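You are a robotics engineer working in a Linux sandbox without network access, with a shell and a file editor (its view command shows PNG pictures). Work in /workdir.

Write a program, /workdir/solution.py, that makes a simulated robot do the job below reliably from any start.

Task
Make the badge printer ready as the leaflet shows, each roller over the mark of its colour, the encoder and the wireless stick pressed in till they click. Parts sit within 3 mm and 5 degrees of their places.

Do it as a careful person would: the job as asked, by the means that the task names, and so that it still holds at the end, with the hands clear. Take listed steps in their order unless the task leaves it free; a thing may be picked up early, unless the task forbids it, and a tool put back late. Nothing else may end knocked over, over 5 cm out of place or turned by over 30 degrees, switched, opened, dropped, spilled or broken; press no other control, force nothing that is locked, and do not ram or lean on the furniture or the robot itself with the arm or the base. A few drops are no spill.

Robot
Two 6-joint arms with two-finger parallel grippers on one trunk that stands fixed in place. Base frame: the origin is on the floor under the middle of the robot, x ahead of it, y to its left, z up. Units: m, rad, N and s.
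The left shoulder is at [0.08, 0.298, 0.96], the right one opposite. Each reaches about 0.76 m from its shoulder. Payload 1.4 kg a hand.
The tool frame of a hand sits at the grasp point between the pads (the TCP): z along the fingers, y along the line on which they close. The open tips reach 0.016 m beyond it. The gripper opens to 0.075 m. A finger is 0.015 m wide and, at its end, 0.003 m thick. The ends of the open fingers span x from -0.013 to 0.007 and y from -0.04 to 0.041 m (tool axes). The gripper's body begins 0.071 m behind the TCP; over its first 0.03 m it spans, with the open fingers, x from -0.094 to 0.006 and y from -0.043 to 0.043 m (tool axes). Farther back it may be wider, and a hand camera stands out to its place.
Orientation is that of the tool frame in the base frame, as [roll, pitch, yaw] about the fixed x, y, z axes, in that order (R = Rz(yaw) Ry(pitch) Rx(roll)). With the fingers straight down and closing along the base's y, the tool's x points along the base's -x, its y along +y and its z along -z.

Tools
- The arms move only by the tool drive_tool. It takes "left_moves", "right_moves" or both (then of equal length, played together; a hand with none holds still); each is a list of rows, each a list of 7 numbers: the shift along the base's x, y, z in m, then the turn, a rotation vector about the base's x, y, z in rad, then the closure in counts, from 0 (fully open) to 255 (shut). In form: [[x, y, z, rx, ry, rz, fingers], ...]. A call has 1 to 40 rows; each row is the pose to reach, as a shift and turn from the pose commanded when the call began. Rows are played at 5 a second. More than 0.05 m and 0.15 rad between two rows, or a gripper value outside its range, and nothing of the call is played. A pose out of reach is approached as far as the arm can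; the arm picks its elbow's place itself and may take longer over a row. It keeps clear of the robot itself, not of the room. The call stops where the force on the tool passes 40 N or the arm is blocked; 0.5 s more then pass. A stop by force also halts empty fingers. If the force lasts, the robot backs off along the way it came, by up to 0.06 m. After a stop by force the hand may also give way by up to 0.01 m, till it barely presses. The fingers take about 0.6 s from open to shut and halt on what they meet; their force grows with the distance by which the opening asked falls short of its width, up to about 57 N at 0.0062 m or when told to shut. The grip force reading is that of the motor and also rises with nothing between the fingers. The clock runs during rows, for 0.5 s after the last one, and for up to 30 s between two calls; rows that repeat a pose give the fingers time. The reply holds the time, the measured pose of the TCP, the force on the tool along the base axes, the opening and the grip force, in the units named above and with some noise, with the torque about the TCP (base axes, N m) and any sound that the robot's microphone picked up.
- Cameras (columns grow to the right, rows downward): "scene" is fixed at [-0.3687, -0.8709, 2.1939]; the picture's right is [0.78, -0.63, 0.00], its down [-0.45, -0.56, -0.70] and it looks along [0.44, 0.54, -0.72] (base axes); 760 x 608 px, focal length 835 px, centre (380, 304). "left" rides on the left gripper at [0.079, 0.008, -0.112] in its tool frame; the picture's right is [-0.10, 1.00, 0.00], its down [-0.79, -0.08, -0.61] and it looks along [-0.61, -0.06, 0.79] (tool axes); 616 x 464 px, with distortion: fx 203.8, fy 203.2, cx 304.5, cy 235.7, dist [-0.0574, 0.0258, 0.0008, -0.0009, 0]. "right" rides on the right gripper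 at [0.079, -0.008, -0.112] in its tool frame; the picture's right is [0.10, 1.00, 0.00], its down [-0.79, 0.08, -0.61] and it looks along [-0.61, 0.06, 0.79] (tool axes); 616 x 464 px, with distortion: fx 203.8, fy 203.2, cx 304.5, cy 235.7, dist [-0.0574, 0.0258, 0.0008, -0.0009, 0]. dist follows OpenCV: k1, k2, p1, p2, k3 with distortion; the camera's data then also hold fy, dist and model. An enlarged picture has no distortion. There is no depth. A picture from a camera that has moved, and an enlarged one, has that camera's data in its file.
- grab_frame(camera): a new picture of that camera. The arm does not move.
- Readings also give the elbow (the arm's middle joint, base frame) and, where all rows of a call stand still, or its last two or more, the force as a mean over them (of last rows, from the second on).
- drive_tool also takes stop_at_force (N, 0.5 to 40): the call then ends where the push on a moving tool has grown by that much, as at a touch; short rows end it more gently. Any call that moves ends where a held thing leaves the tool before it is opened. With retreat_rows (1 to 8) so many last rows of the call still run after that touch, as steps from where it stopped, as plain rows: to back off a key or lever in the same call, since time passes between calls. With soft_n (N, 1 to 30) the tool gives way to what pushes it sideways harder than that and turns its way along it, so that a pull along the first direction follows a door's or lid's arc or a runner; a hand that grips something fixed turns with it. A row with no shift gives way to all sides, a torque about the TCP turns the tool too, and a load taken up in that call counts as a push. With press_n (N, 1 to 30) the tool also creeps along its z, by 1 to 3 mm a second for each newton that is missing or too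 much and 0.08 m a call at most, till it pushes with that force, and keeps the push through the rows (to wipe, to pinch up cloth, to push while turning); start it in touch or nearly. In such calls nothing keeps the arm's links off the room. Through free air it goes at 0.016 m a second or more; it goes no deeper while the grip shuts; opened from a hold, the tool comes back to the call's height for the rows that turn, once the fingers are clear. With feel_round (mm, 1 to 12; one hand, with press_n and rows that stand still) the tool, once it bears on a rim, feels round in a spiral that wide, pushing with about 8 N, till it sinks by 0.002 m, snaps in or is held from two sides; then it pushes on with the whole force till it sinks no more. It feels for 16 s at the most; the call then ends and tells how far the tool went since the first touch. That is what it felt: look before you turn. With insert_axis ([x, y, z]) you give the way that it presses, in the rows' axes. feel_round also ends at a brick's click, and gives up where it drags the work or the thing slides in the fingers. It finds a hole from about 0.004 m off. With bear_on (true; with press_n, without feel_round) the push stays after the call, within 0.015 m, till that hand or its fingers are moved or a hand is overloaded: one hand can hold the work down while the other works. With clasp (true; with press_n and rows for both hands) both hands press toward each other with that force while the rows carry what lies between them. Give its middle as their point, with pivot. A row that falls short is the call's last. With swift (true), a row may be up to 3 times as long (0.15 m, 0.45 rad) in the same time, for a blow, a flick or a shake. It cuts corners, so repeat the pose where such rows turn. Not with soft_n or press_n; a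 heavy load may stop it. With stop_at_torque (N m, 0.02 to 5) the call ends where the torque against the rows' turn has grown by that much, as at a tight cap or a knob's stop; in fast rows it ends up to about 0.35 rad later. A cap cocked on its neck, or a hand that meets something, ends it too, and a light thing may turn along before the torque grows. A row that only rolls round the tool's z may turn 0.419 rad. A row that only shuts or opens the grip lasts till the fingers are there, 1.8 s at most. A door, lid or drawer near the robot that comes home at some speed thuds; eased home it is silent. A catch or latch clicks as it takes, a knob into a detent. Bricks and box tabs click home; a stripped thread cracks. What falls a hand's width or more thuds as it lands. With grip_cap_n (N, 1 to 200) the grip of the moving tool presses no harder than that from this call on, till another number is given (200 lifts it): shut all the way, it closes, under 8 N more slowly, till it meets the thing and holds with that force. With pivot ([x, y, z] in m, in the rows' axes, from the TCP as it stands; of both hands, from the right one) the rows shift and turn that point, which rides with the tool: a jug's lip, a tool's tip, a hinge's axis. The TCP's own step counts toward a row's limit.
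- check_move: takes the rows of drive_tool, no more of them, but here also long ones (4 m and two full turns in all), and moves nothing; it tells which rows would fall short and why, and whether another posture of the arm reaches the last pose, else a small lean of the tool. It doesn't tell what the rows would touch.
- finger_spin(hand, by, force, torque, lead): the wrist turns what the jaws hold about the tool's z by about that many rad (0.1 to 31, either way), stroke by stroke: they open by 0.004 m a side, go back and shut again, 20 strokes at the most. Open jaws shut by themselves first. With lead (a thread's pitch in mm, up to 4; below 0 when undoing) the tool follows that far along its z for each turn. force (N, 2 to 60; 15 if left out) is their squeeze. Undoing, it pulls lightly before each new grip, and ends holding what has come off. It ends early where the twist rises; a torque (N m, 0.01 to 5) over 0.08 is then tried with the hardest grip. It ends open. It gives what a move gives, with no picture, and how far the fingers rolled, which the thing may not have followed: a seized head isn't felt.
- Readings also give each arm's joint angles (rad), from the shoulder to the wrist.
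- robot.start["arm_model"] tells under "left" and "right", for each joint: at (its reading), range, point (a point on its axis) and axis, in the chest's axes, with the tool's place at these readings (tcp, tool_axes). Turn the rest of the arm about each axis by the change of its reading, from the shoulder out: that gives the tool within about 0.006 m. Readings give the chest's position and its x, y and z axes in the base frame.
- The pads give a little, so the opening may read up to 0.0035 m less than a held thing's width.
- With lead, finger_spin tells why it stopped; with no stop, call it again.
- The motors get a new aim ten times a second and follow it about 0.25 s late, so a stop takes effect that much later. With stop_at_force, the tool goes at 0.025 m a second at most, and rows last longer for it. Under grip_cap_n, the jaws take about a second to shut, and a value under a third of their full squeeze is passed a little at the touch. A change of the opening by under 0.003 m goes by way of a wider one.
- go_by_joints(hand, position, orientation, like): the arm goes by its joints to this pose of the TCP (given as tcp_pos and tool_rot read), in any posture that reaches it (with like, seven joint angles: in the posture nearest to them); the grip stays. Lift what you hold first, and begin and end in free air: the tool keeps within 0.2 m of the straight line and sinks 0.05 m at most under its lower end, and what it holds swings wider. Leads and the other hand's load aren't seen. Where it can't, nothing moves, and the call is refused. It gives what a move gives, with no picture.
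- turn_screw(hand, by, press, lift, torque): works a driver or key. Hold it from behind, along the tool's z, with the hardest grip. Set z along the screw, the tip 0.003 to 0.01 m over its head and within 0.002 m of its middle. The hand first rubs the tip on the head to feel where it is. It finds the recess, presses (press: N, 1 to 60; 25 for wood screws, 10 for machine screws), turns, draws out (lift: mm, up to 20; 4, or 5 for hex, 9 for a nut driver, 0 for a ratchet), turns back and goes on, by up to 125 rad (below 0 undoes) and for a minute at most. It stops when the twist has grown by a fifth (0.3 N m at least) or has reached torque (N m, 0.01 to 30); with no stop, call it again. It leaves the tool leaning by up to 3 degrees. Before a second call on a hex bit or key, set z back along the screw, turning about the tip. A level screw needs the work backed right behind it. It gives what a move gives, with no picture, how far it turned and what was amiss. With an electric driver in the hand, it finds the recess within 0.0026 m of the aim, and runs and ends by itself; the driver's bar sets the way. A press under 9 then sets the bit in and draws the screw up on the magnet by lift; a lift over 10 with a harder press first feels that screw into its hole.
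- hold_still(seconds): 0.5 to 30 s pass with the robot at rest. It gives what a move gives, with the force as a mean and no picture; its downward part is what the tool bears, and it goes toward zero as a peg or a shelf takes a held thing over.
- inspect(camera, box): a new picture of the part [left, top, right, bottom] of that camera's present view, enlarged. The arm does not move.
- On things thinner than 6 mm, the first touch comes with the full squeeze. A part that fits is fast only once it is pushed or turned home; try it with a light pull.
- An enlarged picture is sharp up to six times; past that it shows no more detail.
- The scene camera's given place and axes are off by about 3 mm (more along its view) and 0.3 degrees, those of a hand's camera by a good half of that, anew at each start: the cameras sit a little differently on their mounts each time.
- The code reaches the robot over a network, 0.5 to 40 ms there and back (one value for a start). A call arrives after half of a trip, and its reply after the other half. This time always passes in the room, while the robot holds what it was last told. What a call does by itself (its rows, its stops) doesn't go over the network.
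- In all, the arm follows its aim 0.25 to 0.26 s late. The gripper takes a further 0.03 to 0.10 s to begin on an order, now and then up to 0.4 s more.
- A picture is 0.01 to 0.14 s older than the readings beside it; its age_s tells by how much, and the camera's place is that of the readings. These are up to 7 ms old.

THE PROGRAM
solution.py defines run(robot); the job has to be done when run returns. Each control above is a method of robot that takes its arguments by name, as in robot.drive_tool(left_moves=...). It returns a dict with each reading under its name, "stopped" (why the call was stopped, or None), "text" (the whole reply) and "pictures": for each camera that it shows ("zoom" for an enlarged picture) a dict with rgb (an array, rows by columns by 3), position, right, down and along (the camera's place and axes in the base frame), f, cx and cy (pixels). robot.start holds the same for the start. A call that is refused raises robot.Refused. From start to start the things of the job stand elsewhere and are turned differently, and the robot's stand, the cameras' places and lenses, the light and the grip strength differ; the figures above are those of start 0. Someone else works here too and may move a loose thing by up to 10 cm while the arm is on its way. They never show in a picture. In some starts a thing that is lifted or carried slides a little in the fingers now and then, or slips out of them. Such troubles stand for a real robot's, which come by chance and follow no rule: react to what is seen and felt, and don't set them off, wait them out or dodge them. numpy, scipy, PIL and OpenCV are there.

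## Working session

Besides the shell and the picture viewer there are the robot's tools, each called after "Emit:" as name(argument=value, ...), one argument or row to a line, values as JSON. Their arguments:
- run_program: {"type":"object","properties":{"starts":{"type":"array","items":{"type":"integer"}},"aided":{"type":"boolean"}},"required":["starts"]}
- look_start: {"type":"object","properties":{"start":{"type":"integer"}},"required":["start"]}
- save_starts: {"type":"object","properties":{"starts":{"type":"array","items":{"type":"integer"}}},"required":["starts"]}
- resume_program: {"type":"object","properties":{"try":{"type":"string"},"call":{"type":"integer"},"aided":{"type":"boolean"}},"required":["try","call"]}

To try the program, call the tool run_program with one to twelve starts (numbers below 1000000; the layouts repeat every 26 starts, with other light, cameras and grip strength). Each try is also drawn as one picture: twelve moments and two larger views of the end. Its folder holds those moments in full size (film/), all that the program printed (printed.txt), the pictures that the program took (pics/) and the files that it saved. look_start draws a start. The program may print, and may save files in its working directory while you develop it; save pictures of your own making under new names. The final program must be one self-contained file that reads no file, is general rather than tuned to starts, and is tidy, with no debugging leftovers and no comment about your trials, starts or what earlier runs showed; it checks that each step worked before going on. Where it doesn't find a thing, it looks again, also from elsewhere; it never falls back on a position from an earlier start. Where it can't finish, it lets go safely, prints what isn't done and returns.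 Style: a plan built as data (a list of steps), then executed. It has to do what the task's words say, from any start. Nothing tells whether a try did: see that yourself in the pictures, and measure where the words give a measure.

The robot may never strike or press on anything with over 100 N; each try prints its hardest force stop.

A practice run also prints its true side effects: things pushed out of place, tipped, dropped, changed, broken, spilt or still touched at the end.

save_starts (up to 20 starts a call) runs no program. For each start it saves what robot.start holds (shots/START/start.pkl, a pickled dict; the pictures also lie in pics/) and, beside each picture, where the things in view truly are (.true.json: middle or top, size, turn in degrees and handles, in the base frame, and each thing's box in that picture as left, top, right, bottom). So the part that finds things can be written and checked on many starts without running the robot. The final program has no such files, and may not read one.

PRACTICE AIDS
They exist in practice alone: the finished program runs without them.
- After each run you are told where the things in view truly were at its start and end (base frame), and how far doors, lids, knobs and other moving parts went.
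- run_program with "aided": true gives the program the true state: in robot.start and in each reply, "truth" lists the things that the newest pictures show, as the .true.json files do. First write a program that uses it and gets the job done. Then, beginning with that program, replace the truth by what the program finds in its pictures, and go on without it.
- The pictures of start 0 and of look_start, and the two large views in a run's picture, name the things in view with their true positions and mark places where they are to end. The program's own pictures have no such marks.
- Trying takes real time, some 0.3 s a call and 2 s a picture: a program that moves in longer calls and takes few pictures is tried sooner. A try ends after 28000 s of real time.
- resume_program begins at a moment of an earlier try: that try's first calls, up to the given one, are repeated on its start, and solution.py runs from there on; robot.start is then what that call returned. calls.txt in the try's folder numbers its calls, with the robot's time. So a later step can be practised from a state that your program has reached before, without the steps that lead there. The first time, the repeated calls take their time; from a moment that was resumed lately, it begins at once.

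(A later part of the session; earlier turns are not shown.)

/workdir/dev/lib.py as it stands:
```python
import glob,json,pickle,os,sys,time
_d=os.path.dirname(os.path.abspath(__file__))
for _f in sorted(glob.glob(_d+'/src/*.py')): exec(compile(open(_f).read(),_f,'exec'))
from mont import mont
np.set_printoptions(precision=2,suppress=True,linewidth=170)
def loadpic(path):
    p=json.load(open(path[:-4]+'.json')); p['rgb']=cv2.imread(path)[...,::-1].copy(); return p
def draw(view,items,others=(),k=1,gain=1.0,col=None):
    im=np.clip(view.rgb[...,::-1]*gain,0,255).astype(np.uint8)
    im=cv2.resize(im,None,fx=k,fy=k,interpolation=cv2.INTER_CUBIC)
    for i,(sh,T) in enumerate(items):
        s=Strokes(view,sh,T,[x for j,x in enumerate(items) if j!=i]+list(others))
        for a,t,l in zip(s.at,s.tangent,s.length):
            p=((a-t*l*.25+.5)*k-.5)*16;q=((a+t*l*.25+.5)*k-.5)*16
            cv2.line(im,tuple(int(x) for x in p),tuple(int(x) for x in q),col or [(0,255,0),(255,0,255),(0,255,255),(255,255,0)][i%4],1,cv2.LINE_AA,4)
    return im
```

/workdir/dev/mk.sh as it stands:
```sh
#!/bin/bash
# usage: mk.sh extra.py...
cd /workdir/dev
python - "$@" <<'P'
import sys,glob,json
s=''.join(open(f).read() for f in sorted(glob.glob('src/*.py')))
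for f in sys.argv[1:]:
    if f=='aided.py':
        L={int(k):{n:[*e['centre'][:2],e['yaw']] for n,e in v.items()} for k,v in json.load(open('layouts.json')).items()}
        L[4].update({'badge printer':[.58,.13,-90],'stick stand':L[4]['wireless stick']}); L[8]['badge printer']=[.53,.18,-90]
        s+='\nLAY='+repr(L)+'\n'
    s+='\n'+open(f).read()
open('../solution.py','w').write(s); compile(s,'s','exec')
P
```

```bash
cd /workdir/dev; cat src/g_find.py
```

```text
# ---------------------------------------------------------------- finding things

CELL = 1.5 * MM


def rectangles(view, height, half, paints, covered, near=None, count=3):
    """The likeliest poses of a level rectangle of some paints at some height, outside some shapes and perhaps near a place."""
    colours = cv2.GaussianBlur(view.soft, (0, 0), 0.9)
    tints = tint(colours) - view.grey
    like = np.max([likeness(tints, PAINT_NAMES.index(paint), 0.55) for paint in paints], 0).astype(np.float32)
    for shape, pose in covered:
        pixels, depth = view.project(carry(pose, shape.corners))
        if np.sum(depth > 0.03) > 2:
            cv2.fillConvexPoly(like, cv2.convexHull(pixels[depth > 0.03].astype(np.int32)), 0)
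    like[[0, -1]] = like[:, [0, -1]] = 0
    layers = np.dstack([np.log(colours + 6), like])
    eye, along = view.pose[:3, 3], view.rays(view.size[None] / 2)[0]
    middle, cells = (eye + along * (eye[2] - height) / max(-along[2], 0.6), 440) if near is None else (near, 190)
    lens = np.array([[view.f, 0, view.centre[0]], [0, view.f, view.centre[1]], [0, 0, 1]])
    grid = np.array([[CELL, 0, -CELL * cells / 2], [0, CELL, -CELL * cells / 2], [0, 0, 0], [0, 0, 1]])
    sides = np.round(np.array(half) / CELL).astype(int)
    slack, found = 3 + 2 * (sides.max() > 22), []
    for yaw in np.linspace(0, np.pi / 2, 9 + sides.max() // 5, endpoint=False):
        plane = flat(*middle[:2], height, yaw) @ grid
        top = cv2.warpPerspective(layers, lens @ (inv(view.pose) @ plane)[:3], (cells, cells),
                                  flags=cv2.INTER_LINEAR | cv2.WARP_INVERSE_MAP, borderMode=cv2.BORDER_REPLICATE)
        across, down = (cv2.transform(cv2.Sobel(top, -1, *order) ** 2, np.array([[1.0, 1, 1, 0]])) for order in ((1, 0), (0, 1)))
        upright = cv2.dilate(across / (across + 8 * down + 0.12), np.ones((1, slack)))
        level = cv2.dilate(down / (down + 8 * across + 0.12), np.ones((slack, 1)))
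        for quarter, (a, b) in enumerate((sides, sides[::-1])):
            walls, floors = cv2.blur(upright, (1, 2 * b - 1)) + 0.1, cv2.blur(level, (2 * a - 1, 1)) + 0.1
            score = np.roll(walls, a, 1) * np.roll(walls, -a, 1) * np.roll(floors, b, 0) * np.roll(floors, -b, 0)
            score = np.sqrt(score) * cv2.blur(top[..., 3], (2 * a - 1, 2 * b - 1)) ** 2
            for _ in range(count):
                _, best, _, (u, v) = cv2.minMaxLoc(score)
                cv2.circle(score, (u, v), int(min(a, b)), 0, -1)
                found.append((best, flat(*(plane @ (u, v, 1))[:3], yaw + quarter * np.pi / 2)))
    chosen = []
    for score, pose in sorted(found, key=lambda option: -option[0]):
        steps = [offset(other, pose) for _, other in chosen]
        if score > 0.08 and all(norm(step[:2]) > min(half) or abs(np.sin(step[5])) > 0.5 for step in steps):
            chosen.append((score, pose))
            if len(chosen) == count:
                break
    return chosen


def guesses(view, shape, faces, floor, covered, near):
    """Poses at which a shape may rest at some height in a view, each with its promise from 0 to 1."""
    lopsided = any(norm(centre[:2]) > MM for centre, *_ in faces)
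    for centre, half, paints, stance in faces:
        bottom = carry(stance, shape.corners)[:, 2].min()
        for score, pose in rectangles(view, floor - bottom + centre[2], half, paints, covered, near):
            for flip in (np.eye(4), HALF_TURN)[:1 + lopsided]:
                yield min(score / 0.55, 1) ** 0.4, pose @ flip @ frame(-centre) @ stance


def limits(across, along, height, tilt, yaw):
    return np.array([across * MM, along * MM, height * MM, tilt * DEG, tilt * DEG, yaw * DEG])


def level_doubt(mm, degrees, pose=np.eye(4)):
    """The doubt about something that stands on the table, in the axes of its pose."""
    axes = adjoint(frame(rotation=pose[:3, :3]))
    return axes.T @ np.diag(limits(mm, mm, 0.3, 0.1, degrees) ** 2) @ axes


def clash(thing, pose, other):
    """Whether a thing at some pose would be where another is."""
    relative = inv(other.pose) @ pose
    return any(first.bulk.gap(carry(step, second.core)).min() < -0.004
               for first, second, step in ((other, thing, relative), (thing, other, inv(relative))))


DOUBTFUL, FAIR, SURE = 0.33, 0.45, 0.55
SURPRISE, VAGUE = spread(3.5, 0.6), 12 * MM
# What a part may rest on near where it fell: the height, the doubt that this adds, and the odds.
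FLOORS = [(TABLE, 0, 1.0), (TABLE + 0.01, spread(8, 12), 0.8), (TABLE + (DECK + 5) * MM, spread(8, 12), 0.8)]
# The things that are easiest to tell come first, and are then kept out of the search for the others.
SEARCH_ORDER = ["roller rest", "ribbon cassette", "hood", "stick stand", "card weight", "encoder", "feed roller",
                "cleaning roller", "wireless stick", "hopper lid", "hopper", "card stack", "catcher"]
# Rounds of looking: for the left and the right hand x, y, z, then the angles of hand_rotation in degrees.
# The first two cover the table, the third shows what lies behind the printer.
LOOKOUTS = [
    [(0.49, 0.42, 1.05, 0, 35), (0.49, -0.14, 1.05, 0, 35)],
    [(0.36, 0.42, 1.02, 0, 14), (0.36, -0.14, 1.02, 0, 14)],
    [(0.6, 0.32, 0.99, 0, 28, 90), (0.59, -0.18, 0.99, 0, 30, -90)],
    [(0.52, 0.22, 1.0, -10, 26), (0.48, -0.36, 1.0, -10, 26)],
    [(0.47, 0.56, 1.0, 15, 26), (0.47, -0.02, 1.0, 15, 26)],
    [(0.36, 0.26, 0.98, 0, 14), (0.34, -0.34, 0.98, 0, 14)],
    [(0.33, 0.56, 0.98, 15, 14), (0.33, 0.0, 0.98, 15, 14)],
]
WHOLE, HALVES = [108, 10, 508, 310], ([50, 30, 350, 255], [266, 30, 566, 255])


class Bench:
    """The arms, the things on the table, and all that has to do with seeing them."""

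    def __init__(self, robot):
        self.belief = Belief()
        self.arms = [Arm(robot, name, self.belief) for name in SIDES]
        self.printer, self.leaflet = make_printer(), make_leaflet()
        self.parts = {part.name: part for part in make_parts(self.printer)}
        self.holders = make_holders(self.parts)
        self.stock = [self.printer, self.leaflet, *self.holders, *self.parts.values()]
        self.fitted, self.ground = self.printer.load, np.zeros((0, 2))

    def things(self, but=None):
        return [thing for thing in self.stock if thing.pose is not None and thing is not but]

    def scene(self, *but):
        return [(thing.shape, thing.pose) for thing in self.things() if thing not in but]

    def scene_for(self, part):
        """The other things as they will stand when it is a part's turn."""
        poses = {thing: thing.pose for thing in self.things()}
        for earlier in takewhile(lambda other: other is not part, self.parts.values()):
            poses[earlier] = poses[earlier.base] @ earlier.place
        return [(thing.shape, pose) for thing, pose in poses.items() if thing is not part]

    def blocks(self, but=None):
        return [(thing.shape if thing is self.leaflet else thing.block, thing.pose) for thing in self.things(but)]

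    def holder_of(self, part):
        return next((holder for holder in self.holders if part in holder.load), None)

    def loose(self):
        """The things that stand on the table by themselves, in the order of the search."""
        return sorted((thing for thing in self.stock[2:] if thing not in self.fitted and not self.holder_of(thing)),
                      key=lambda thing: SEARCH_ORDER.index(thing.name))

    def put(self, thing, pose, doubt, carrier=None):
        thing.pose = pose
        self.belief.renew(thing, doubt)
        if carrier:
            self.belief.tie(thing, carrier)

    def forget(self, thing):
        for each in (thing, *thing.load):
            each.pose, each.merit = None, 0.0

    def observe(self, arm, view, thing, widely=True):
        """Takes in what a picture from an arm's present pose tells about a thing; gives the merit of that."""
        view.pose = arm.tool @ arm.mount
        shape, others = thing.loaded()[0], self.scene(thing, *thing.load) + arm.body()
        doubt = self.belief.doubt(arm, thing.pose, thing)
        vague = np.diag(doubt)[:3].max() > VAGUE ** 2
        fit = (align_widely if vague else align)([view], shape, thing.pose, doubt, others)
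        if vague and fit.merit < FAIR:
            return 0.0
        if widely and 0 < fit.quality < 0.55:
            to_thing = adjoint(inv(thing.pose) @ arm.tool)
            wider = align([view], shape, thing.pose, doubt + to_thing @ SURPRISE @ to_thing.T, others)
            if wider.quality > max(fit.quality + 0.1, 0.35) and wider.count > 6:
                self.belief.fade(arm, 1.0, np.pad(SURPRISE, (0, 6)))
                fit = wider
        if fit.quality < 0.3 or fit.count < 6:
            return 0.0
        self.belief.learn(arm, thing, fit)
        return fit.merit

    def in_sight(self, arm, thing):
        """Whether the other things and the hand leave half of a thing open to an arm's camera."""
        eye = (arm.tool @ arm.mount)[:3, 3]
        rays = carry(thing.pose, thing.core) - eye
        return np.mean(cast(self.scene(thing, *thing.load) + arm.body(), eye, unit(rays))[0] > norm(rays, axis=1)) > 0.5

    def sightings(self, arm, view, thing):
        """The places in a view where a thing may be, each as merit, guess, its doubt, fit, and the things in the way."""
        view.pose = arm.tool @ arm.mount
        shape, faces = thing.loaded()
        sure = [(other.shape, other.pose) for other in self.things(thing)
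                if (self.holder_of(other) or other).merit >= SURE and other not in thing.load]
        areas = [(*FLOORS[0], sure, None)] + [(*floor, [], thing.fell_at) for floor in FLOORS if thing.fell_at is not None]
        for floor, looseness, odds, covered, near in areas:
            for promise, guess in guesses(view, shape, faces, floor, covered + arm.body()[:1], near):
                ray, rough = unit(carry(inv(guess), view.pose[:3, 3])), np.zeros((6, 6))
                rough[:3, :3] = (np.eye(3) - np.outer(ray, ray)) / (4 * MM) ** 2
                rough[3:, 3:] = np.outer(guess[2, :3], guess[2, :3]) / (4 * DEG) ** 2
                unseen = level_doubt(40, 30, guess) + looseness
                fit = align([view], shape, guess, inv(inv(self.belief.doubt(arm, guess) + unseen) + rough), sure + arm.body())
                rivals = [other for other in [self.printer] + (self.loose() if floor == TABLE else [])
                          if other is not thing and other.pose is not None and clash(thing, fit.pose, other)]
                yield odds * promise * fit.merit, guess, unseen, fit, rivals

    def search(self, views, thing, least):
        """Takes the best sighting of a thing, if that is better than the last and than any other at its place."""
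        options = [(*sighting, arm, view) for arm, view in views for sighting in self.sightings(arm, view, thing)]
        for merit, guess, unseen, fit, rivals, arm, view in sorted(options, key=lambda option: -option[0]):
            if merit > max([least, thing.merit] + [other.merit + (other is self.printer) for other in rivals]):
                for other in rivals:
                    self.forget(other)
                self.put(thing, guess, unseen)
                self.belief.learn(arm, thing, fit)
                for part, place in thing.load.items():
                    self.put(part, thing.pose @ place, level_doubt(1, 1), thing)
                thing.merit = max([merit] + [self.observe(*other, thing) for other in views if other[1] is not view])
                return

    def search_leaflet(self, views):
        """Tries the leaflet at places behind the printer."""
        for arm, view in views:
            view.pose = arm.tool @ arm.mount
        others = self.scene(self.leaflet) + [piece for arm in self.arms for piece in arm.body()]
        fit = max((align([view for _, view in views], self.leaflet.shape, self.printer.pose @ flat(x, y, 0, yaw * DEG),
                         level_doubt(20, 4) + spread(1, 0.3), others)
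                   for x, y, yaw in product((0.19, 0.24, 0.29), (-0.1, -0.05, 0, 0.05, 0.1), (-7, 7))),
                  key=lambda fit: fit.quality * fit.count)
        merit = fit.quality * fit.count / (fit.count + 15)
        if merit > self.leaflet.merit:
            self.put(self.leaflet, fit.pose, level_doubt(1, 0.1), self.printer)
            self.leaflet.merit = merit

    def study(self, views):
        """Looks in pictures from the arms' present poses for what is known, and then for all that is not sure."""
        for thing in [self.printer] + self.loose():
            if thing.pose is not None:
                thing.merit = max(thing.merit, *[self.observe(arm, view, thing) for arm, view in views])
        if self.printer.merit < SURE:
            self.search(views, self.printer, FAIR)
        if self.printer.pose is None:
            return
        self.printer.merit = 1.0
        if self.leaflet.merit < FAIR:
            self.search_leaflet(views)
        for least in (SURE, DOUBTFUL):
            for thing in self.loose():
                if thing.merit < SURE:
                    self.search(views, thing, least)

    def look_round(self, lookouts):
        goals = {arm: frame(row[:3], hand_rotation(*np.radians(row[3:]))) for arm, row in zip(self.arms, lookouts)}
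        for arm in sorted(self.arms, key=lambda arm: arm.side * (arm.tool[1, 3] - goals[arm][1, 3])):
            if arm.grey is None:
                arm.go_to(goals[arm])
                arm.grey = arm.picture(WHOLE).grey
                arm.find_fingers()
                arm.set_fingers(0)
            else:
                arm.opening = 0
                arm.travel(goals[arm], self.blocks())
        self.study([(arm, arm.picture(half)) for arm in self.arms for half in HALVES])

    def survey(self):
        """Looks from one place after another until all that is needed has been found."""
        for thing in self.loose():
            thing.merit = min(thing.merit, FAIR)
        for count, lookouts in enumerate(LOOKOUTS + LOOKOUTS[:2]):
            self.look_round(lookouts)
            needed = [self.printer] + [thing for thing in self.loose() if thing.load or thing not in self.holders]
            if count and all(thing.merit >= FAIR for thing in needed):
                break
        missing = [thing.name for thing in needed if thing.pose is None]
        if missing:
            raise Stuck("not found: " + ", ".join(missing))
        self.ground = np.concatenate([self.ground] + [carry(thing.pose, thing.block.corners)[:, :2] for thing in self.things()])
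```

```bash
cd /workdir/dev; cat src/h_job.py; cat devlog.py
```

```text
# ---------------------------------------------------------------- doing the job

def grip_doubt(along, across, pitch, other):
    """The doubt about a part between the pads, in the tool's axes."""
    return np.diag(np.r_[np.array([along, across, along]) * MM, np.array([other, pitch, other]) * DEG] ** 2)


JUST_GRIPPED, FIRM, SLID = grip_doubt(1.5, 0.8, 2, 1.2), grip_doubt(0.3, 0.2, 0.5, 0.3), grip_doubt(4, 0.8, 7, 1.2)
ASKEW = grip_doubt(7, 1.5, 12, 5)
HOVER, NUDGE, DRAG, ENTRIES, TURNS = 0.006, 5.0, 6.5, 12, 20
SPOTS = np.array(list(product(np.linspace(-4, 4, 21) * MM, repeat=2)))
IN_PLACE = limits(2.8, 2.8, 2.5, 3.5, 3.5)


def caught(misses, catch):
    """The chance that guides catch a part that seems to miss them by some shifts."""
    return 1 / (1 + np.sum((misses / catch) ** 4, -1))


def half_turns(seat, pose):
    return HALF_TURN if np.trace((inv(seat) @ pose)[:2, :2]) < 0 else np.eye(4)


class Job(Bench):
    """Takes the parts to their seats, and makes up for what goes wrong on the way."""

    # -- looking

    def fit_held(self, arm, view, hold, doubt, method):
        to_part, view.pose = adjoint(inv(hold) @ frame(PAD)), arm.tool @ arm.mount
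        return method([view], arm.held.shape, arm.tool @ hold, to_part @ doubt @ to_part.T, self.scene(arm.held) + arm.body())

    def find_hold(self, arm, holds):
        """Finds out how a part has come to lie in the fingers, where that may be far from each of some ways."""
        view = arm.picture_of(np.concatenate([carry(arm.tool @ hold, arm.held.block.corners) for hold in holds]), 30)
        fit = max((self.fit_held(arm, view, hold, ASKEW, align_widely) for hold in holds), key=lambda fit: fit.merit)
        if fit.merit > 0.27:
            arm.hold = inv(arm.tool) @ fit.pose
            arm.correct(0)

    def observe_held(self, arm, view):
        """Measures how a part lies in the fingers; it counts as slid only if that fits clearly better."""
        fits = [self.fit_held(arm, view, arm.hold, doubt, align) for doubt in (arm.hold_doubt, SLID, ASKEW)]
        fit = fits[np.argmax([fit.quality - odds for fit, odds in zip(fits, (0, 0.08, 0.16))])]
        if fit.quality > 0.27:
            arm.hold, arm.hold_doubt = inv(arm.tool) @ fit.pose, FIRM
            arm.correct(0)
        return fit.quality > 0.27

    def look_at_held(self, arm):
        """Makes sure that a part is still in the hand; where it is too thin to be felt, by sight."""
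        seen = self.observe_held(arm, arm.picture_of(carry(arm.held.pose, arm.held.block.corners), 25))
        if arm.gap < 0.5 * arm.grip or (not seen and arm.grip < 4 * MM):
            raise Lost("it slipped out of the fingers")

    def look_at(self, arm, part):
        """Measures where a part is, at first together with its holder; gives the merit of that."""
        thing = self.holder_of(part) or part
        size = np.sqrt(np.diag(self.belief.doubt(arm, thing.pose, thing))[:3].max())
        view = arm.picture_of(np.r_[carry(part.pose, part.block.corners), carry(thing.pose, thing.block.corners)], 14 + 3000 * size)
        merit = self.observe(arm, view, thing)
        if merit and thing is not part:
            self.observe(arm, view, part, widely=False)
        return merit

    def look_for(self, arm, part, least):
        """Makes sure that a part is where it was, unless that is hidden; seen with too little merit, it is sought close by."""
        merit, thing, before = self.look_at(arm, part), self.holder_of(part) or part, part.pose
        if merit < least and self.in_sight(arm, thing):
            view = arm.picture(WHOLE)
            thing.merit = self.observe(arm, view, thing) + 0.1
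            if thing.fell_at is not None or thing.pose[2, 3] < TABLE + 0.02:
                self.search([(arm, view)], thing, FAIR)
            change = offset(before, part.pose @ half_turns(before, part.pose))
            if norm(change[:3]) > 0.015 or norm(change[3:]) > 0.15:
                raise Trouble("it has been moved")
            if not merit:
                raise Lost("it is not where it was")
            part.pose = before @ nudge(change)

    def look_after(self, arm, part, poses):
        """Finds a part near one of some poses on the table."""
        view = arm.picture_of(carry_each(poses, part.block.corners).reshape(-1, 3), 40)
        others = self.scene(part) + arm.body()
        fit = max((align_widely([view], part.shape, pose, self.belief.doubt(arm, pose) + level_doubt(13, 12, pose), others)
                   for pose in poses), key=lambda fit: fit.merit)
        self.put(part, fit.pose, level_doubt(5, 5, fit.pose))
        if self.observe(arm, view, part) < DOUBTFUL:
            raise Lost("it is not where it was left")

    def look_at_seat(self, arm, part):
        around = part.block.corners + np.sign(part.block.corners - part.block.middle) * (0.03, 0.03, 0)
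        view = arm.picture_of(np.r_[carry(part.seat(), around), carry(part.pose, part.block.corners)], 6)
        if arm.held:
            self.observe_held(arm, view)
        self.observe(arm, view, self.printer)
        if part.base is not self.printer:
            self.observe(arm, view, part.base, widely=False)
        return view

    def is_seated(self, arm, part):
        """Looks at a part that has been let go at its seat; where it is hidden or seems amiss, also from higher up."""
        flip, amiss = half_turns(part.seat(), part.pose), 0
        for rise in (0.04, 0.025, 0.025):
            arm.glide(shifted(arm.tool, UP * rise))
            self.put(part, part.seat() @ flip, level_doubt(0.4, 0.4), part.base)
            view = self.look_at_seat(arm, part)
            doubt, others = self.belief.doubt(arm, part.pose, part), self.scene(part) + arm.body()
            near, far = (align([view], part.shape, part.pose, doubt + more, others) for more in (0, spread(5, 6)))
            beside = np.any(np.abs(offset(part.seat() @ flip, far.pose)) > IN_PLACE)
            if beside and far.merit > max(near.merit + 0.07, 0.25) and not part.click:
                amiss += 1
                if amiss == 2:
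                    self.put(part, far.pose, spread(1, 1), part.base)
                    return False
            elif max(near.merit, far.merit) > 0.25:
                self.observe(arm, view, part, widely=False)
                return True
        return True

    # -- handling

    def approach(self, arm, part, tool, opening):
        """Comes down, by sight, to a pose of the tool in a part's axes."""
        for other in self.arms:
            if other is not arm:
                other.fold(self.blocks())
        tips = carry(part.pose @ tool, fingers(0).corners)[:, 2].min()
        clear = carry(part.pose, part.shape.corners)[:, 2].max() - tips + 0.008
        arm.opening = opening
        arm.travel(shifted(part.pose @ tool, UP * (clear + 0.035)), self.blocks())
        pads, fine = frame(PAD), np.diag(1 / limits(2, 1.2, 1.5, 2, 2))
        self.look_for(arm, part, SURE)
        arm.glide(shifted(part.pose @ tool, UP * clear))
        self.look_for(arm, part, DOUBTFUL)
        arm.settle(shifted(part.pose @ tool, UP * clear) @ pads, pads, fine / 2)
        part.handled = True
        arm.glide(part.pose @ tool)
        arm.settle(part.pose @ tool @ pads, pads, fine)

    def shove(self, part, shove, arm, tool):
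        self.approach(arm, part, frame(shove.start) @ tool, 0)
        start, way = part.pose, part.pose[:3, :3] @ shove.way
        if not shove.depth:
            arm.glide(shifted(start @ tool, -UP * MM))
        force = 0.6 * part.weight * unit(way) + DRAG * (0.6 * unit(way) - UP) * (not shove.depth)
        part.shoves += 1
        with suppress(Trouble):
            arm.drag(shifted(start @ tool, way), force)
            arm.glide(shifted(arm.tool, start[:3, :3] @ shove.start))
        arm.travel(shifted(arm.tool, UP * 0.06), self.blocks(part))
        self.look_after(arm, part, start @ shove.poses[::3])
        part.skids += not shove.depth and (part.pose - start)[:3, 3] @ way < 0.4 * way @ way

    def pick(self, part, move):
        arm = move.arm
        self.approach(arm, part, move.met, move.gap)
        arm.set_fingers(0)
        if not move.held_width - 0.005 < arm.gap < move.met_width + 0.003:
            part.misses += 1
            raise Lost("the fingers missed it")
        arm.held, arm.grip = part, arm.gap
        arm.hold = arm.first_hold = inv(move.held)
        arm.hold_doubt = JUST_GRIPPED
        for holder in self.holders:
            holder.load.pop(part, None)
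        arm.glide(shifted(arm.tool, UP * LIFT))
        if move.met_width > move.held_width:
            self.find_hold(arm, [inv(move.held), inv(move.met)])

    def line_up(self, arm, part, gate):
        """Brings a part, by sight, to where a turn of the shoulder alone takes it down through a pose."""
        across = 0.4 * part.catch
        sizes = np.r_[across, across, 3 * MM, 1.7 * DEG, 1.7 * DEG, np.clip(across / norm(part.shape.high[:2]), 0.4 * DEG, 2 * DEG)]
        for left in range(4, -1, -1):
            self.look_at_seat(arm, part)
            dip = arm.motions(arm.hold)[:, 1]
            shear = np.eye(6) - np.outer(dip / dip[2] * (1, 1, 0, 1, 1, 1), np.eye(6)[2])
            goal, measure = gate() @ nudge(dip / dip[2] * HOVER), shear / sizes[:, None]
            if not left or norm(measure @ offset(part.pose, goal)) < 1.3:
                return dip
            arm.settle(goal, arm.hold, measure, 3)

    def lower(self, arm, part, goal, beyond):
        """Lowers a part in short steps until it is down or goes no further; tells the height that is left."""
        urge, height = np.zeros(6), part.pose[2, 3] - goal[2, 3]
        while height > 0.0015:
            way, step = goal[:2, 3] - part.pose[:2, 3], min(height + beyond, 0.009)
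            short = arm.follow(arm.line(arm.tool, shifted(arm.tool, np.r_[way, -step])), 0.004, urge=urge)
            before, height = height, part.pose[2, 3] - goal[2, 3]
            if before - height < 0.0012:
                break
            urge += 0.5 * short
        return height

    def press(self, arm, force):
        arm.follow(arm.line(arm.tool, shifted(arm.tool, -UP * 0.002)), 0.008, -UP * force)

    def push_home(self, arm, part, goal, beyond):
        """Takes a part down to a pose, with a push where it catches or has to click; tells whether it got there."""
        if part.click:
            for force in (part.click, 1.4 * part.click):
                self.press(arm, force)
                if "snap" in arm.heard or part.pose[2, 3] - goal[2, 3] > part.guide - 0.002:
                    break
            return "snap" in arm.heard
        height = self.lower(arm, part, goal, beyond)
        while height > 0.0025:
            self.press(arm, NUDGE)
            before, height = height, self.lower(arm, part, goal, beyond)
            if before - height < 0.002:
                break
        self.look_at_seat(arm, part)
        return part.pose[2, 3] - goal[2, 3] < min(0.003, part.guide / 2)

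    def insert(self, arm, part, station):
        """Tries to enter a part into its guides, each time where they are then likeliest to be."""
        flip = half_turns(part.seat(), station.pose)
        drop = station.drop * (not part.click)
        level, spot, odds = part.guide, np.zeros(2), np.exp(-norm(SPOTS, axis=1) / 0.0007)

        def goal(height):
            return part.seat() @ frame((*spot, height)) @ flip

        arm.heard = ""
        arm.travel(goal(level + 0.025) @ inv(arm.hold), self.blocks(part))
        self.look_at_seat(arm, part)
        for _ in range(ENTRIES):
            arm.glide(goal(level + HOVER) @ inv(arm.hold))
            dip = self.line_up(arm, part, lambda: goal(level))
            depth = part.pose[2, 3] - goal(level - 0.004)[2, 3]
            arm.follow(np.array([arm.joints, arm.joints - np.eye(6)[1] * depth / dip[2]]), 0.004)
            tried = carry(inv(part.seat()), part.pose[:3, 3])[:2]
            if self.push_home(arm, part, goal(drop), 0.002 * (drop == 0)):
                return
            height = part.pose[2, 3] - part.seat()[2, 3]
            level = part.guide if height > part.guide - 0.008 else height
            odds *= 1 - 0.6 * caught(SPOTS - tried, part.catch)
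            spot = SPOTS[np.argmax(caught(SPOTS[:, None] - SPOTS, part.catch) @ odds)]
            arm.glide(shifted(arm.tool, UP * (level + HOVER + 0.004 - height)))
        part.bad_holds.append(arm.hold)
        raise Trouble("it does not go in")

    def release(self, arm, station):
        arm.held = None
        arm.set_fingers(station.gaps[0])

    def seat(self, arm, part, station):
        self.insert(arm, part, station)
        self.release(arm, station)
        if not self.is_seated(arm, part):
            raise Trouble("it does not sit right")
        self.fitted[part] = part.place

    def set_down(self, arm, part, station):
        def resting(height):
            pose = station.tools[0] @ arm.hold
            return shifted(pose, UP * (TABLE + height - carry(pose, part.shape.corners)[:, 2].min()))

        arm.travel(resting(0.025) @ inv(arm.hold), self.blocks(part))
        self.observe(arm, arm.picture(WHOLE), self.printer)
        self.look_at_held(arm)
        arm.glide(resting(0.008) @ inv(arm.hold))
        self.lower(arm, part, resting(0), 0.003)
        self.release(arm, station)
        self.put(part, station.pose, level_doubt(4, 4, station.pose))
        arm.glide(shifted(arm.tool, UP * 0.04))
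        if not self.look_at(arm, part):
            raise Lost("it did not stay where it was put")

    def deliver(self, arm, wanted, to_seat):
        """Leaves a part at its seat, if asked to and the way it is held allows that, or else near a wanted pose."""
        part = arm.held
        self.look_at_held(arm)
        station = plan_release(arm, self.things(), self.ground, wanted, to_seat)
        if station is None:
            raise Stuck("there is no place to put it")
        (self.set_down if station.drop is None else self.seat)(arm, part, station)

    def expose(self, part):
        """Shoves a part that could not be taken when its turn comes, until that is easy; tells whether that is over."""
        later, bound = self.scene_for(part), EASY + 1 if part.shoves else HARD
        if any(can_take(part, part.pose, Grasps.of(part, arms), self.arms, later, bound) for arms in ((), self.arms)):
            return True
        choice = plan_shove(part, self.arms, self.things(), self.ground, later)
        if choice:
            self.shove(part, *choice)
        return not choice

    def advance(self, part):
        """Does the next thing that brings a part nearer to its seat; tells whether it is there."""
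        if self.expose(part):
            move = plan_move(part, self.arms, self.things(), self.ground)
            if move is None:
                raise Stuck("no grasp reaches it")
            self.pick(part, move)
            self.deliver(move.arm, move.target.pose, move.target.drop is not None)
        return part in self.fitted

    def persist(self, part, action):
        """Repeats an action on a part until it is done, and puts things right in between."""
        for _ in range(TURNS):
            holding = [arm for arm in self.arms if arm.held]
            try:
                if holding:
                    self.deliver(holding[0], part.pose, False)
                elif part.pose is None:
                    self.survey()
                elif action(part):
                    return
            except Trouble as trouble:
                print(f"{part.name}: {trouble}")
                if isinstance(trouble, Lost):
                    self.lose(part)
        raise Stuck("too many attempts have failed")

    def lose(self, part):
        """Frees the fingers and gives up the place of a part; at first its holder's too, which may have been moved."""
        for arm in self.arms:
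            arm.held = None
            if arm.opening == 0 and arm.gap > 1 * MM:
                arm.set_fingers(min(arm.gap + 0.01, FULL_GAP))
        holder = self.holder_of(part)
        if holder and part.misses > 1:
            del holder.load[part]
        if part.handled and not self.holder_of(part):
            part.fall()
        self.forget(self.holder_of(part) or part)

    # -- the steps of the plan

    def gather(self):
        for part in self.parts.values():
            self.persist(part, self.expose)

    def fit(self, name):
        self.persist(self.parts[name], self.advance)

    def withdraw(self):
        """Lets go of what is still held, on the table, and takes both hands away."""
        for arm in self.arms:
            with suppress(Trouble, Stuck):
                if arm.held:
                    self.deliver(arm, arm.held.pose, False)
            with suppress(Trouble):
                arm.fold(self.blocks())


PLAN = [
    ("find the printer and its parts", Job.survey),
    ("bring within reach what the finished printer would shut off", Job.gather),
    ("lay the red feed roller over the red mark", Job.fit, "feed roller"),
    ("lay the blue cleaning roller over the blue mark", Job.fit, "cleaning roller"),
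    ("press the encoder in till it clicks", Job.fit, "encoder"),
    ("put the ribbon cassette in", Job.fit, "ribbon cassette"),
    ("put the hood on", Job.fit, "hood"),
    ("stand the hopper in its place", Job.fit, "hopper"),
    ("put the blank cards into the hopper", Job.fit, "card stack"),
    ("lay the weight on the cards", Job.fit, "card weight"),
    ("put the lid on the hopper", Job.fit, "hopper lid"),
    ("stand the catcher in its place", Job.fit, "catcher"),
    ("press the wireless stick in till it clicks", Job.fit, "wireless stick"),
]


def run(robot):
    job = Job(robot)
    for done, (_, action, *arguments) in enumerate(PLAN):
        try:
            action(job, *arguments)
        except (Trouble, Stuck) as trouble:
            print(f"Stopped: {trouble}. Not done: " + "; ".join(words for words, *_ in PLAN[done:]))
            break
    else:
        print("The printer is ready.")
    job.withdraw()

# ======== development only
import pickle, time, traceback, sys
np.set_printoptions(precision=2,suppress=True,linewidth=200)
_out=open('log.txt','w'); say=print
def log(*a): say(*a,file=_out,flush=True)
def print(*a): log('SAY',*a); say('t%d'%LOG['time'],str(a[0])[:110])
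SC=np.r_[[1/MM]*3,[1/DEG]*3]
LOG=dict(n=0,fits=[],moves=[],calls=0,time=0,rounds=[])
def f6(v): return '['+' '.join('%.1f'%x for x in v)+']'
def wrap(cls,name,after):
    old=getattr(cls,name)
    def new(self,*a,**k):
        r=old(self,*a,**k); after(self,r,*a,**k); return r
    setattr(cls,name,new)
wrap(Job,'__init__',lambda s,r,robot: LOG.update(job=s))
def _pic(self,r,box): LOG['n']+=1; r.n=LOG['n']
wrap(Arm,'picture',_pic)
_align=align
def align(views,shape,prior,cov,others=(),**k):
    fit=_align(views,shape,prior,cov,others,**k)
    who=sys._getframe(1); who=(who.f_back if who.f_code.co_name.startswith('<') else who).f_code.co_name
    if who in ('sightings','search_leaflet','max','align_widely'): return fit
    job=LOG['job']; names={id(t.shape):t.name for t in job.stock}; names[id(HAND_BODY)]='body'
    for g in range(77): names[id(fingers(g))]=g
    nm=names.get(id(shape)) or next((h.name for h in job.holders if shape.solids[0] is h.shape.solids[0]),'?'); n=getattr(views[0],'n',0)
    if fit.count: log('    pic%d %s q%.2f n%d d%s sd%s'%(n,nm,fit.quality,fit.count,f6(offset(prior,fit.pose)*SC),f6(np.sqrt(np.diag(cov))*SC)))
    LOG['fits'].append(dict(n=n,name=nm,who=who,cam=views[0].pose,grey=views[0].grey,prior=prior,cov=cov,others=[(names.get(id(s)),T) for s,T in others],pose=fit.pose,q=fit.quality))
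    return fit
_aw=align_widely
def align_widely(views,shape,prior,cov,others):
    fit=_aw(views,shape,prior,cov,others)
    if fit.count: log('    pic%d WIDE q%.2f n%d d%s sd%s'%(getattr(views[0],'n',0),fit.quality,fit.count,f6(offset(prior,fit.pose)*SC),f6(np.sqrt(np.diag(cov))*SC)))
    return fit
def _study(self,r,views):
    log('ROUND',[v.n for a,v in views],' '.join('%s%.2f'%(t.name.split()[-1][:4],t.merit) for t in self.stock if t.merit and t not in self.fitted))
    LOG['rounds'].append(dict(views=[dict(n=v.n,arm=a.name,cam=a.tool@a.mount,tool=a.tool,grey=a.grey,motors=a.motors,mount=a.mount) for a,v in views],poses={t.name:t.pose for t in self.things()}))
wrap(Bench,'study',_study)
wrap(Bench,'survey',lambda s,r: log('FOUND',', '.join('%s %s'%(t.name,f6([*t.pose[:2,3]/MM,heading(t.pose)/DEG])) for t in s.things())))
_follow=Arm.follow
def follow(self,route,pace,push=None,urge=0.0):
    free=pace!=.004
    q0=self.joints.copy(); sag=self.sag.copy(); st=self.sticking.copy(); r=_follow(self,route,pace,push,urge)
    T=self.frames(route[-1])[-1]; way=np.sign(route[-1]-route[-2])
    LOG['moves'].append(dict(arm=self.name,q0=q0,want=route[-1],got=self.joints.copy(),motors=self.motors.copy(),way=way,sag=sag,st=st,free=free,pace=pace,held=self.held and self.held.name,n=LOG['n']))
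    log('  %s p%d%s dq%s miss%s mm%s gap%.1f t%.0f c%d'%(self.name[0],pace/MM,'' if push is None else ' push%d'%-push[2],f6((route[-1]-q0)/DEG),f6((self.joints-route[-1])/DEG),f6((self.tool[:3,3]-T[:3,3])/MM),self.gap/MM,LOG['time'],LOG['calls']),
          'REL'+f6(offset(self.held.seat(),self.held.pose)*SC) if self.held and norm(self.held.pose[:2,3]-self.held.seat()[:2,3])<.03 else '')
    return r
Arm.follow=follow
def _call(self,reply,control,**k):
    LOG['calls']+=1; LOG['time']=reply.get('time',LOG['time'])
    x=[l for l in reply.get('text','').split('\n') if not l.startswith(('left','right','time','chest','stops so far'))]
    if control!='inspect' and (x or reply.get('stopped')): log('   !!',x)
wrap(Arm,'call',_call)
wrap(Arm,'set_fingers',lambda s,r,o: log('  fingers %.1f -> %.1f'%(o/MM,s.gap/MM)))
_plan=plan_move
def plan_move(part,*a):
    t0=time.time(); m=_plan(part,*a)
    if m is None: log('PLAN',part.name,'none'); return m
    d=lambda T: 'tilt%d%s q%s'%(np.arccos(-T[2,2])/DEG+.5,'du'[int(T[2,0]>0)],np.round(m.arm.joints_for(T)/DEG).astype(int))
    sk=' skew%d/%d'%((np.arctan2(m.met[1,1],m.met[0,1])/DEG+45.5)%90-45,round(np.arcsin(m.met[2,1])/DEG)) if m.met_width!=m.held_width else ''
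    log('PLAN',part.name,m.arm.name,'cost%.1f w%d gap %d%s'%(m.cost,m.met_width/MM+.5,m.gap/MM,sk),d(m.source.pose@m.met),'->',d(m.target.pose@m.held),'to',f6(m.target.pose[:3,3]*1000),'STAND'*int(m.target.pose[2,2]<.5),'c%d'%LOG['calls'],'%.1fs'%(time.time()-t0))
    return m
_rel=plan_release
def plan_release(arm,*a):
    s=_rel(arm,*a); log('RELEASE',s and 'cost%.1f gap%d drop%s at%s'%(s.costs[0],s.gaps[0]/MM,s.drop,f6([*s.pose[:2,3]/MM,heading(s.pose)/DEG])),'wanted',f6([*a[2][:2,3]/MM,heading(a[2])/DEG]))
    if a[3] and (s is None or s.drop is None): say('t%d'%LOG['time'],'regrasp',arm.held.name)
    return s
def _seated(self,r,arm,part):
    T=part.seat()@half_turns(part.seat(),part.pose); d=offset(T,part.pose)*SC; log('DONE',part.name,r,f6(d),'t%d'%LOG['time'])
wrap(Job,'is_seated',_seated)
_run=run
def run(robot):
    try: _run(robot)
    except Exception: say(traceback.format_exc()[-600:])
    finally: pickle.dump({k:v for k,v in LOG.items() if k!='job'},open('log.pkl','wb'))
_shv=plan_shove
def plan_shove(part,*a):
    t0=time.time(); r=_shv(part,*a)
    if r is None: log('SHOVE none'); return r
    sh,arm,tool=r; T=part.pose@tool; E=part.pose@sh.poses[-1]
    log('SHOVE',part.name,arm.name,'side' if sh.depth else 'top','from',f6([*part.pose[:2,3]/MM,heading(part.pose)/DEG]),'to',f6([*E[:2,3]/MM,heading(E)/DEG]),'at',f6(sh.point/MM),'tilt%d'%(np.arccos(-T[2,2])/DEG),np.round(arm.joints_for(T)/DEG),'c%d'%LOG['calls'],'%.0fs'%(time.time()-t0))
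    return r
wrap(Job,'shove',lambda s,r,part,*a: log('SHOVED',f6([*part.pose[:2,3]/MM,heading(part.pose)/DEG])))
```

```bash
cd /workdir/dev; ./mk.sh devlog.py; cat fake.py | head -120; cat sim.py; cat t53.py
```

```text
# a crude stand-in robot for smoke tests: perfect arms, blank pictures, a survey that knows
import sys,pickle,os,json,numpy as np
N=int(sys.argv[1]); sys.argv=sys.argv[:1]
import sim
os.chdir('/tmp'); g={}; exec(compile(open('/workdir/solution.py').read(),'/workdir/solution.py','exec'),g); globals().update({k:v for k,v in g.items() if not k.startswith('__')})
class R:
    class Refused(Exception): pass
    def __init__(s,n):
        s.start=pickle.load(open('/workdir/shots/%d/start.pkl'%n,'rb'))
        s.T={h:frame(s.start[h+'_tcp_pos'],from_angles(s.start[h+'_tool_rot'])) for h in SIDES}; s.aim=dict(s.T); s.gap={h:.075 for h in SIDES}; s.t=0
    def reply(s):
        r=dict(time=s.t,stopped=None,text='time snap')
        for h in SIDES: r.update({h+'_tcp_pos':s.T[h][:3,3].tolist(),h+'_tool_rot':to_angles(s.T[h]),h+'_finger_gap':s.gap[h],h+'_wrist_force':[0,0,0],h+'_joint angles':[0]*7})
        return r
    def go_by_joints(s,hand,position,orientation,like): s.T[hand]=s.aim[hand]=frame(position,from_angles(orientation)); return s.reply()
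    def hold_still(s,seconds): return s.reply()
    def inspect(s,camera,box):
        k=616/(box[2]-box[0]); p=dict(s.start['pictures'][camera]); p.update(rgb=np.zeros((462,616,3),np.uint8),f=p['f']*k,cx=(p['cx']-box[0])*k,cy=(p['cy']-box[1])*k); return dict(s.reply(),pictures=dict(zoom=p))
    def drive_tool(s,left_moves=None,right_moves=None,**k):
        h='left' if left_moves else 'right'; rows=np.array(left_moves or right_moves); assert 0<len(rows)<=40
        d=np.diff(np.r_[np.zeros((1,7)),rows],axis=0); assert norm(d[:,:3],axis=1).max()<.05 and norm(d[:,3:6],axis=1).max()<.15,d
        a=s.aim[h]; s.T[h]=s.aim[h]=frame(a[:3,3]+rows[-1,:3],turn(rows[-1,3:6])@a[:3,:3]); s.t+=len(rows)*.2+.5
        s.gap[h]=.075*(1-rows[-1,6]/255) if rows[-1,6]<255 else g.get('WIDTH',0); return s.reply()
g['_align' if '_align' in g else 'align']=lambda views,shape,prior,cov,others=(),**k: Fit(prior,np.linalg.inv(spread(.1,.1)),.9,100)
pm=g['plan_move']
def pm2(*a):
    m=pm(*a); g['WIDTH']=m.held_width if m else 0; return m
g['plan_move']=pm2
W={t.name:t.pose for t in sim.world(N).stock}
def study(self,views):
    for t in self.stock:
        if t.pose is None: self.put(t,W[t.name],level_doubt(2,1))
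        t.merit=1
Bench.study=study
g['run'](R(N))
from lib import *
D=os.path.dirname(os.path.abspath(__file__)) if '__file__' in globals() else '.'
LAY={int(k):v for k,v in json.load(open('/workdir/dev/layouts.json')).items()}
LAY[4].update({'badge printer':dict(centre=[0.58,0.13,.79],yaw=-90),'stick stand':dict(LAY[4]['wireless stick'])})
LAY[8].update({'badge printer':dict(centre=[0.53,0.18,.79],yaw=-90)})
LF={int(k):v for k,v in json.load(open('/workdir/dev/leaflets.json')).items()}
NAMES={'feed roller':'feed roller','cleaning roller':'cleaning roller','encoder':'card encoder','ribbon cassette':'ribbon cassette','hood':'printer hood','hopper':'card hopper','card stack':'blank card stack','card weight':'card weight','hopper lid':'hopper lid','catcher':'card catcher','wireless stick':'wireless stick','printer':'badge printer','roller rest':'roller rest','stick stand':'stick stand'}
class R:
    def __init__(s,n): s.start=pickle.load(open('/workdir/shots/%d/start.pkl'%n,'rb'))
def world(s):
    L=LAY[s%26]; b=Bench(R(s))
    for t in b.stock:
        if t.name=='leaflet': x,y,a=LF[s%26]; t.pose=b.printer.pose@flat(x*MM,y*MM,0,a*DEG); continue
        e=L[NAMES[t.name]]; c=e['centre']
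        t.pose=flat(c[0],c[1],{'feed roller':.757,'cleaning roller':.757,'wireless stick':.75}.get(t.name,.74),(e['yaw']+90)*DEG)
    b.ground=np.concatenate([carry(t.pose,t.block.corners)[:,:2] for t in b.things()])
    return b
def descr(m,T):
    q=postures(m.arm.side,T)
    return 't%d%s/b%d'%(np.arccos(-T[2,2])/DEG+.5,'du'[int(T[2,0]>0)],q[2]/DEG)
if __name__=='__main__':
  for s in [int(a) for a in sys.argv[1:]] or range(20):
    b=world(s); t0=time.time(); out=[]
    for p in b.parts.values():
        seat=p.seat(); o=p.name.split()[-1][:4]+':'
        for leg in range(3):
            m=plan_move(p,b.arms,b.things(),b.ground)
            if m is None: o+='FAIL'; break
            p.pose=m.target.pose; seated=norm(p.pose[:2,3]-seat[:2,3])<.002; drop=p.pose[2,3]-seat[2,3] if seated else 0
            o+='%s%.1f w%d %s>%s'%(m.arm.name[0].upper(),m.cost,m.met_width/MM+.5,descr(m,m.source.pose@m.met),descr(m,m.target.pose@m.held))+' STAND'*int(m.target.pose[2,2]<.5)+(' d%d'%(drop/MM+.5) if drop>1e-4 else '')+(' skew%d/%d'%((np.arctan2(m.met[1,1],m.met[0,1])/DEG+45.5)%90-45,round(np.arcsin(m.met[2,1])/DEG)) if m.met_width!=m.held_width else '')
            if seated: break
            o+=' + '
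        if m is None or m.cost>3.5 or leg: out.append(o)
        p.pose=seat
    print(s,'P(%.2f,%.2f)'%tuple(b.printer.pose[:2,3]),'%.0fs'%(time.time()-t0),' | '.join(out),flush=True)
def taking_cost(part,pose,grasps,arms,obstacles,bound):
    least=np.inf
    for arm in arms:
        station=Station(arm,part,grasps,pose,obstacles,True); station.examine(np.flatnonzero(grasps.costs+station.costs<bound)); least=min(least,np.min(grasps.costs+station.costs))
    return least
from sim import *
def solve(b,p):
    o=''; seat=p.seat(); t0=time.time()
    for leg in range(4):
        m=plan_move(p,b.arms,b.things(),b.ground)
        if m is None: o+='FAIL'; break
        p.pose=m.target.pose; seated=m.target.drop is not None
        o+='%s%.1f w%d %s>%s'%(m.arm.name[0].upper(),m.cost,m.met_width/MM+.5,descr(m,m.source.pose@m.met),descr(m,m.target.pose@m.held))+' up%d'%np.argmax(np.abs(m.target.pose[2,:3]))+' skew'*int(m.met_width!=m.held_width)
        if seated: break
        o+=' + '
    return o+' %.0fs'%(time.time()-t0)
def at_turn(s,name):
    b=world(s); part=b.parts[name]
    for p in b.parts.values():
        if p is part: break
        p.pose=p.seat()
    part.fall(); return b,part
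if __name__=='__main__':
  if sys.argv[1]=='known':
    b,p=at_turn(7,'feed roller'); p.pose=flat(.509,-.118+.012,.751,87*DEG); print(b.holders[1].pose[:2,3],b.printer.pose[:2,3]); p.pose[0,3]=b.printer.pose[0,3]-.079; print(solve(b,p))
    b,p=at_turn(4,'card stack'); p.pose=flat(.379,-.239,.767,0)@spin(1,np.pi/2)@frame((0,0,-.01)); print(solve(b,p))
  else:
    name=sys.argv[1]; rng=np.random.default_rng(1)
    for s in map(int,sys.argv[2:]):
        b,p=at_turn(s,name); home=p.pose; spots=free_spots(p,b.things(),b.ground)
        if p.tumbles: spots=spots[np.abs(spots[:,2,2])<.5]
        spots=spots[norm(spots[:,:2,3]-home[:2,3],axis=1)<.12]
        for k in rng.choice(len(spots),3):
            p.pose=spots[k]; print(s,name,np.round(p.pose[:2,3],2),'up',np.round(p.pose[2,:3]),'z->%d'%(np.arctan2(p.pose[1,2],p.pose[0,2])/DEG),solve(b,p),flush=True)
```

```bash
cd /workdir/dev; (timeout 280 python fake.py 0 2>&1 | tail -15; grep -E "PLAN|SAY|SHOVE" /tmp/log.txt | cut -c1-170 | head -40) 
```

```text
t1003 card weight: it does not go in
t1527 card weight: it does not go in
t2154 card weight: it does not go in
t2768 card weight: it does not go in
t3353 card weight: it does not go in
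t3992 card weight: it does not go in
t4509 card weight: it does not go in
t5120 card weight: it does not go in
t5742 card weight: it does not go in
t6380 card weight: it does not go in
t6380 Stopped: too many attempts have failed. Not done: lay the weight on the cards; put the lid on the hopper; stan
PLAN feed roller left cost0.3 w22 gap 39 tilt10d q[ 13  21 118  31   2  14] -> tilt10d q[-5 51 51 68 -1 -5] to [530.0 256.0 815.0]  c20 0.0s
PLAN cleaning roller left cost0.3 w16 gap 34 tilt10d q[ 22  24 114  33   4  23] -> tilt10d q[-11  53  47  70  -2 -11] to [530.0 204.0 815.0]  c42 0.0s
PLAN encoder left cost0.2 w30 gap 48 tilt20d q[  1  31 104  35  17  58] -> tilt20d q[-6 50 52 75 20 83] to [530.0 230.0 802.0]  c63 0.1s
PLAN ribbon cassette left cost1.8 w29 gap 47 tilt20d q[50 59 50 50 -2 -7] -> tilt20d q[-2 38 67 55 -1 -2] to [530.0 230.0 832.0]  c82 0.1s
PLAN hood left cost1.3 w56 gap 74 tilt40d q[29 59 45 41 20 26] -> tilt40d q[-10  23  93  25  -7  -8] to [530.0 230.0 802.0]  c101 0.0s
PLAN hopper right cost4.4 w31 gap 49 tilt55d q[ 16  66  44  45 -51 -59] -> tilt55d q[53 59 46 35 41 37] to [530.0 99.0 802.0]  c142 3.8s
PLAN card stack left cost1.9 w54 gap 72 tilt40d q[-45  65  47  29  10  12] -> tilt40d q[-14  49  48  71  38  71] to [530.0 99.0 847.0]  c175 0.2s
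PLAN card weight right cost2.9 w28 gap 46 tilt0d q[ 1 43 81 55  0 23] -> tilt0d q[  33   39   90   52    0 -102] to [413.2 -122.8 740.0]  c204 0.9s
PLAN card weight left cost0.3 w28 gap 46 tilt25d q[-50  60  50  45  -2  -5] -> tilt25d q[-25  45  59  54 -10 -23] to [530.0 99.0 825.0]  c227 0.0s
SAY card weight: it does not go in
PLAN card weight left cost2.7 w28 gap 46 tilt30d q[-40  56  59  41 -19 -36] -> tilt30d q[-26  40  67  45 -12 -23] to [530.0 99.0 825.0]  c590 0.0s
SAY card weight: it does not go in
PLAN card weight right cost4.3 w10 gap 27 tilt55d q[ 19  57  68  30 -51 -59] -> tilt55d q[ 31  63  37  44 -45 -44] to [530.0 99.0 825.0]  c914 2.9s
SAY card weight: it does not go in
PLAN card weight left cost4.7 w28 gap 46 tilt55d q[-42  55  75   3 -33 -27] -> tilt55d q[-30  29  99   0 -24 -18] to [530.0 99.0 831.0]  c1223 2.4s
SAY card weight: it does not go in
PLAN card weight left cost6.4 w28 gap 46 tilt40d q[-39  59  57  31 -24 -32] -> tilt40d q[-27  34  82  27 -17 -22] to [530.0 99.0 825.0]  c1540 2.5s
SAY card weight: it does not go in
PLAN card weight right cost7.3 w10 gap 27 tilt55d q[ 18  62  57  37 -51 -60] -> tilt55d q[ 31  63  37  44 -45 -44] to [530.0 99.0 825.0]  c1855 3.0s
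SAY card weight: it does not go in
PLAN card weight left cost8.8 w28 gap 46 tilt35d q[-38  62  49  40 -21 -33] -> tilt35d q[-26  37  75  36 -15 -22] to [530.0 99.0 825.0]  c2172 2.9s
SAY card weight: it does not go in
PLAN card weight left cost9.4 w42 gap 59 skew30/10 tilt31d q[-36  59  56  34   4  26] -> tilt30d q[-18  53  44  73  28  70] to [530.0 99.0 825.0]  c2488 3.0s
SAY card weight: it does not go in
PLAN card weight left cost8.5 w10 gap 27 tilt30d q[-34  55  60  47  24  52] -> tilt30d q[-18  53  44  73  28  70] to [530.0 99.0 825.0]  c2858 3.5s
SAY card weight: it does not go in
PLAN card weight left cost10.0 w28 gap 46 tilt20d q[-40  59  52  54 -13 -38] -> tilt20d q[-24  50  49  63  -8 -23] to [530.0 99.0 825.0]  c3229 3.2s
SAY card weight: it does not go in
SAY Stopped: too many attempts have failed. Not done: lay the weight on the cards; put the lid on the hopper; stand the catcher in its place; press the wireless stick in 
```

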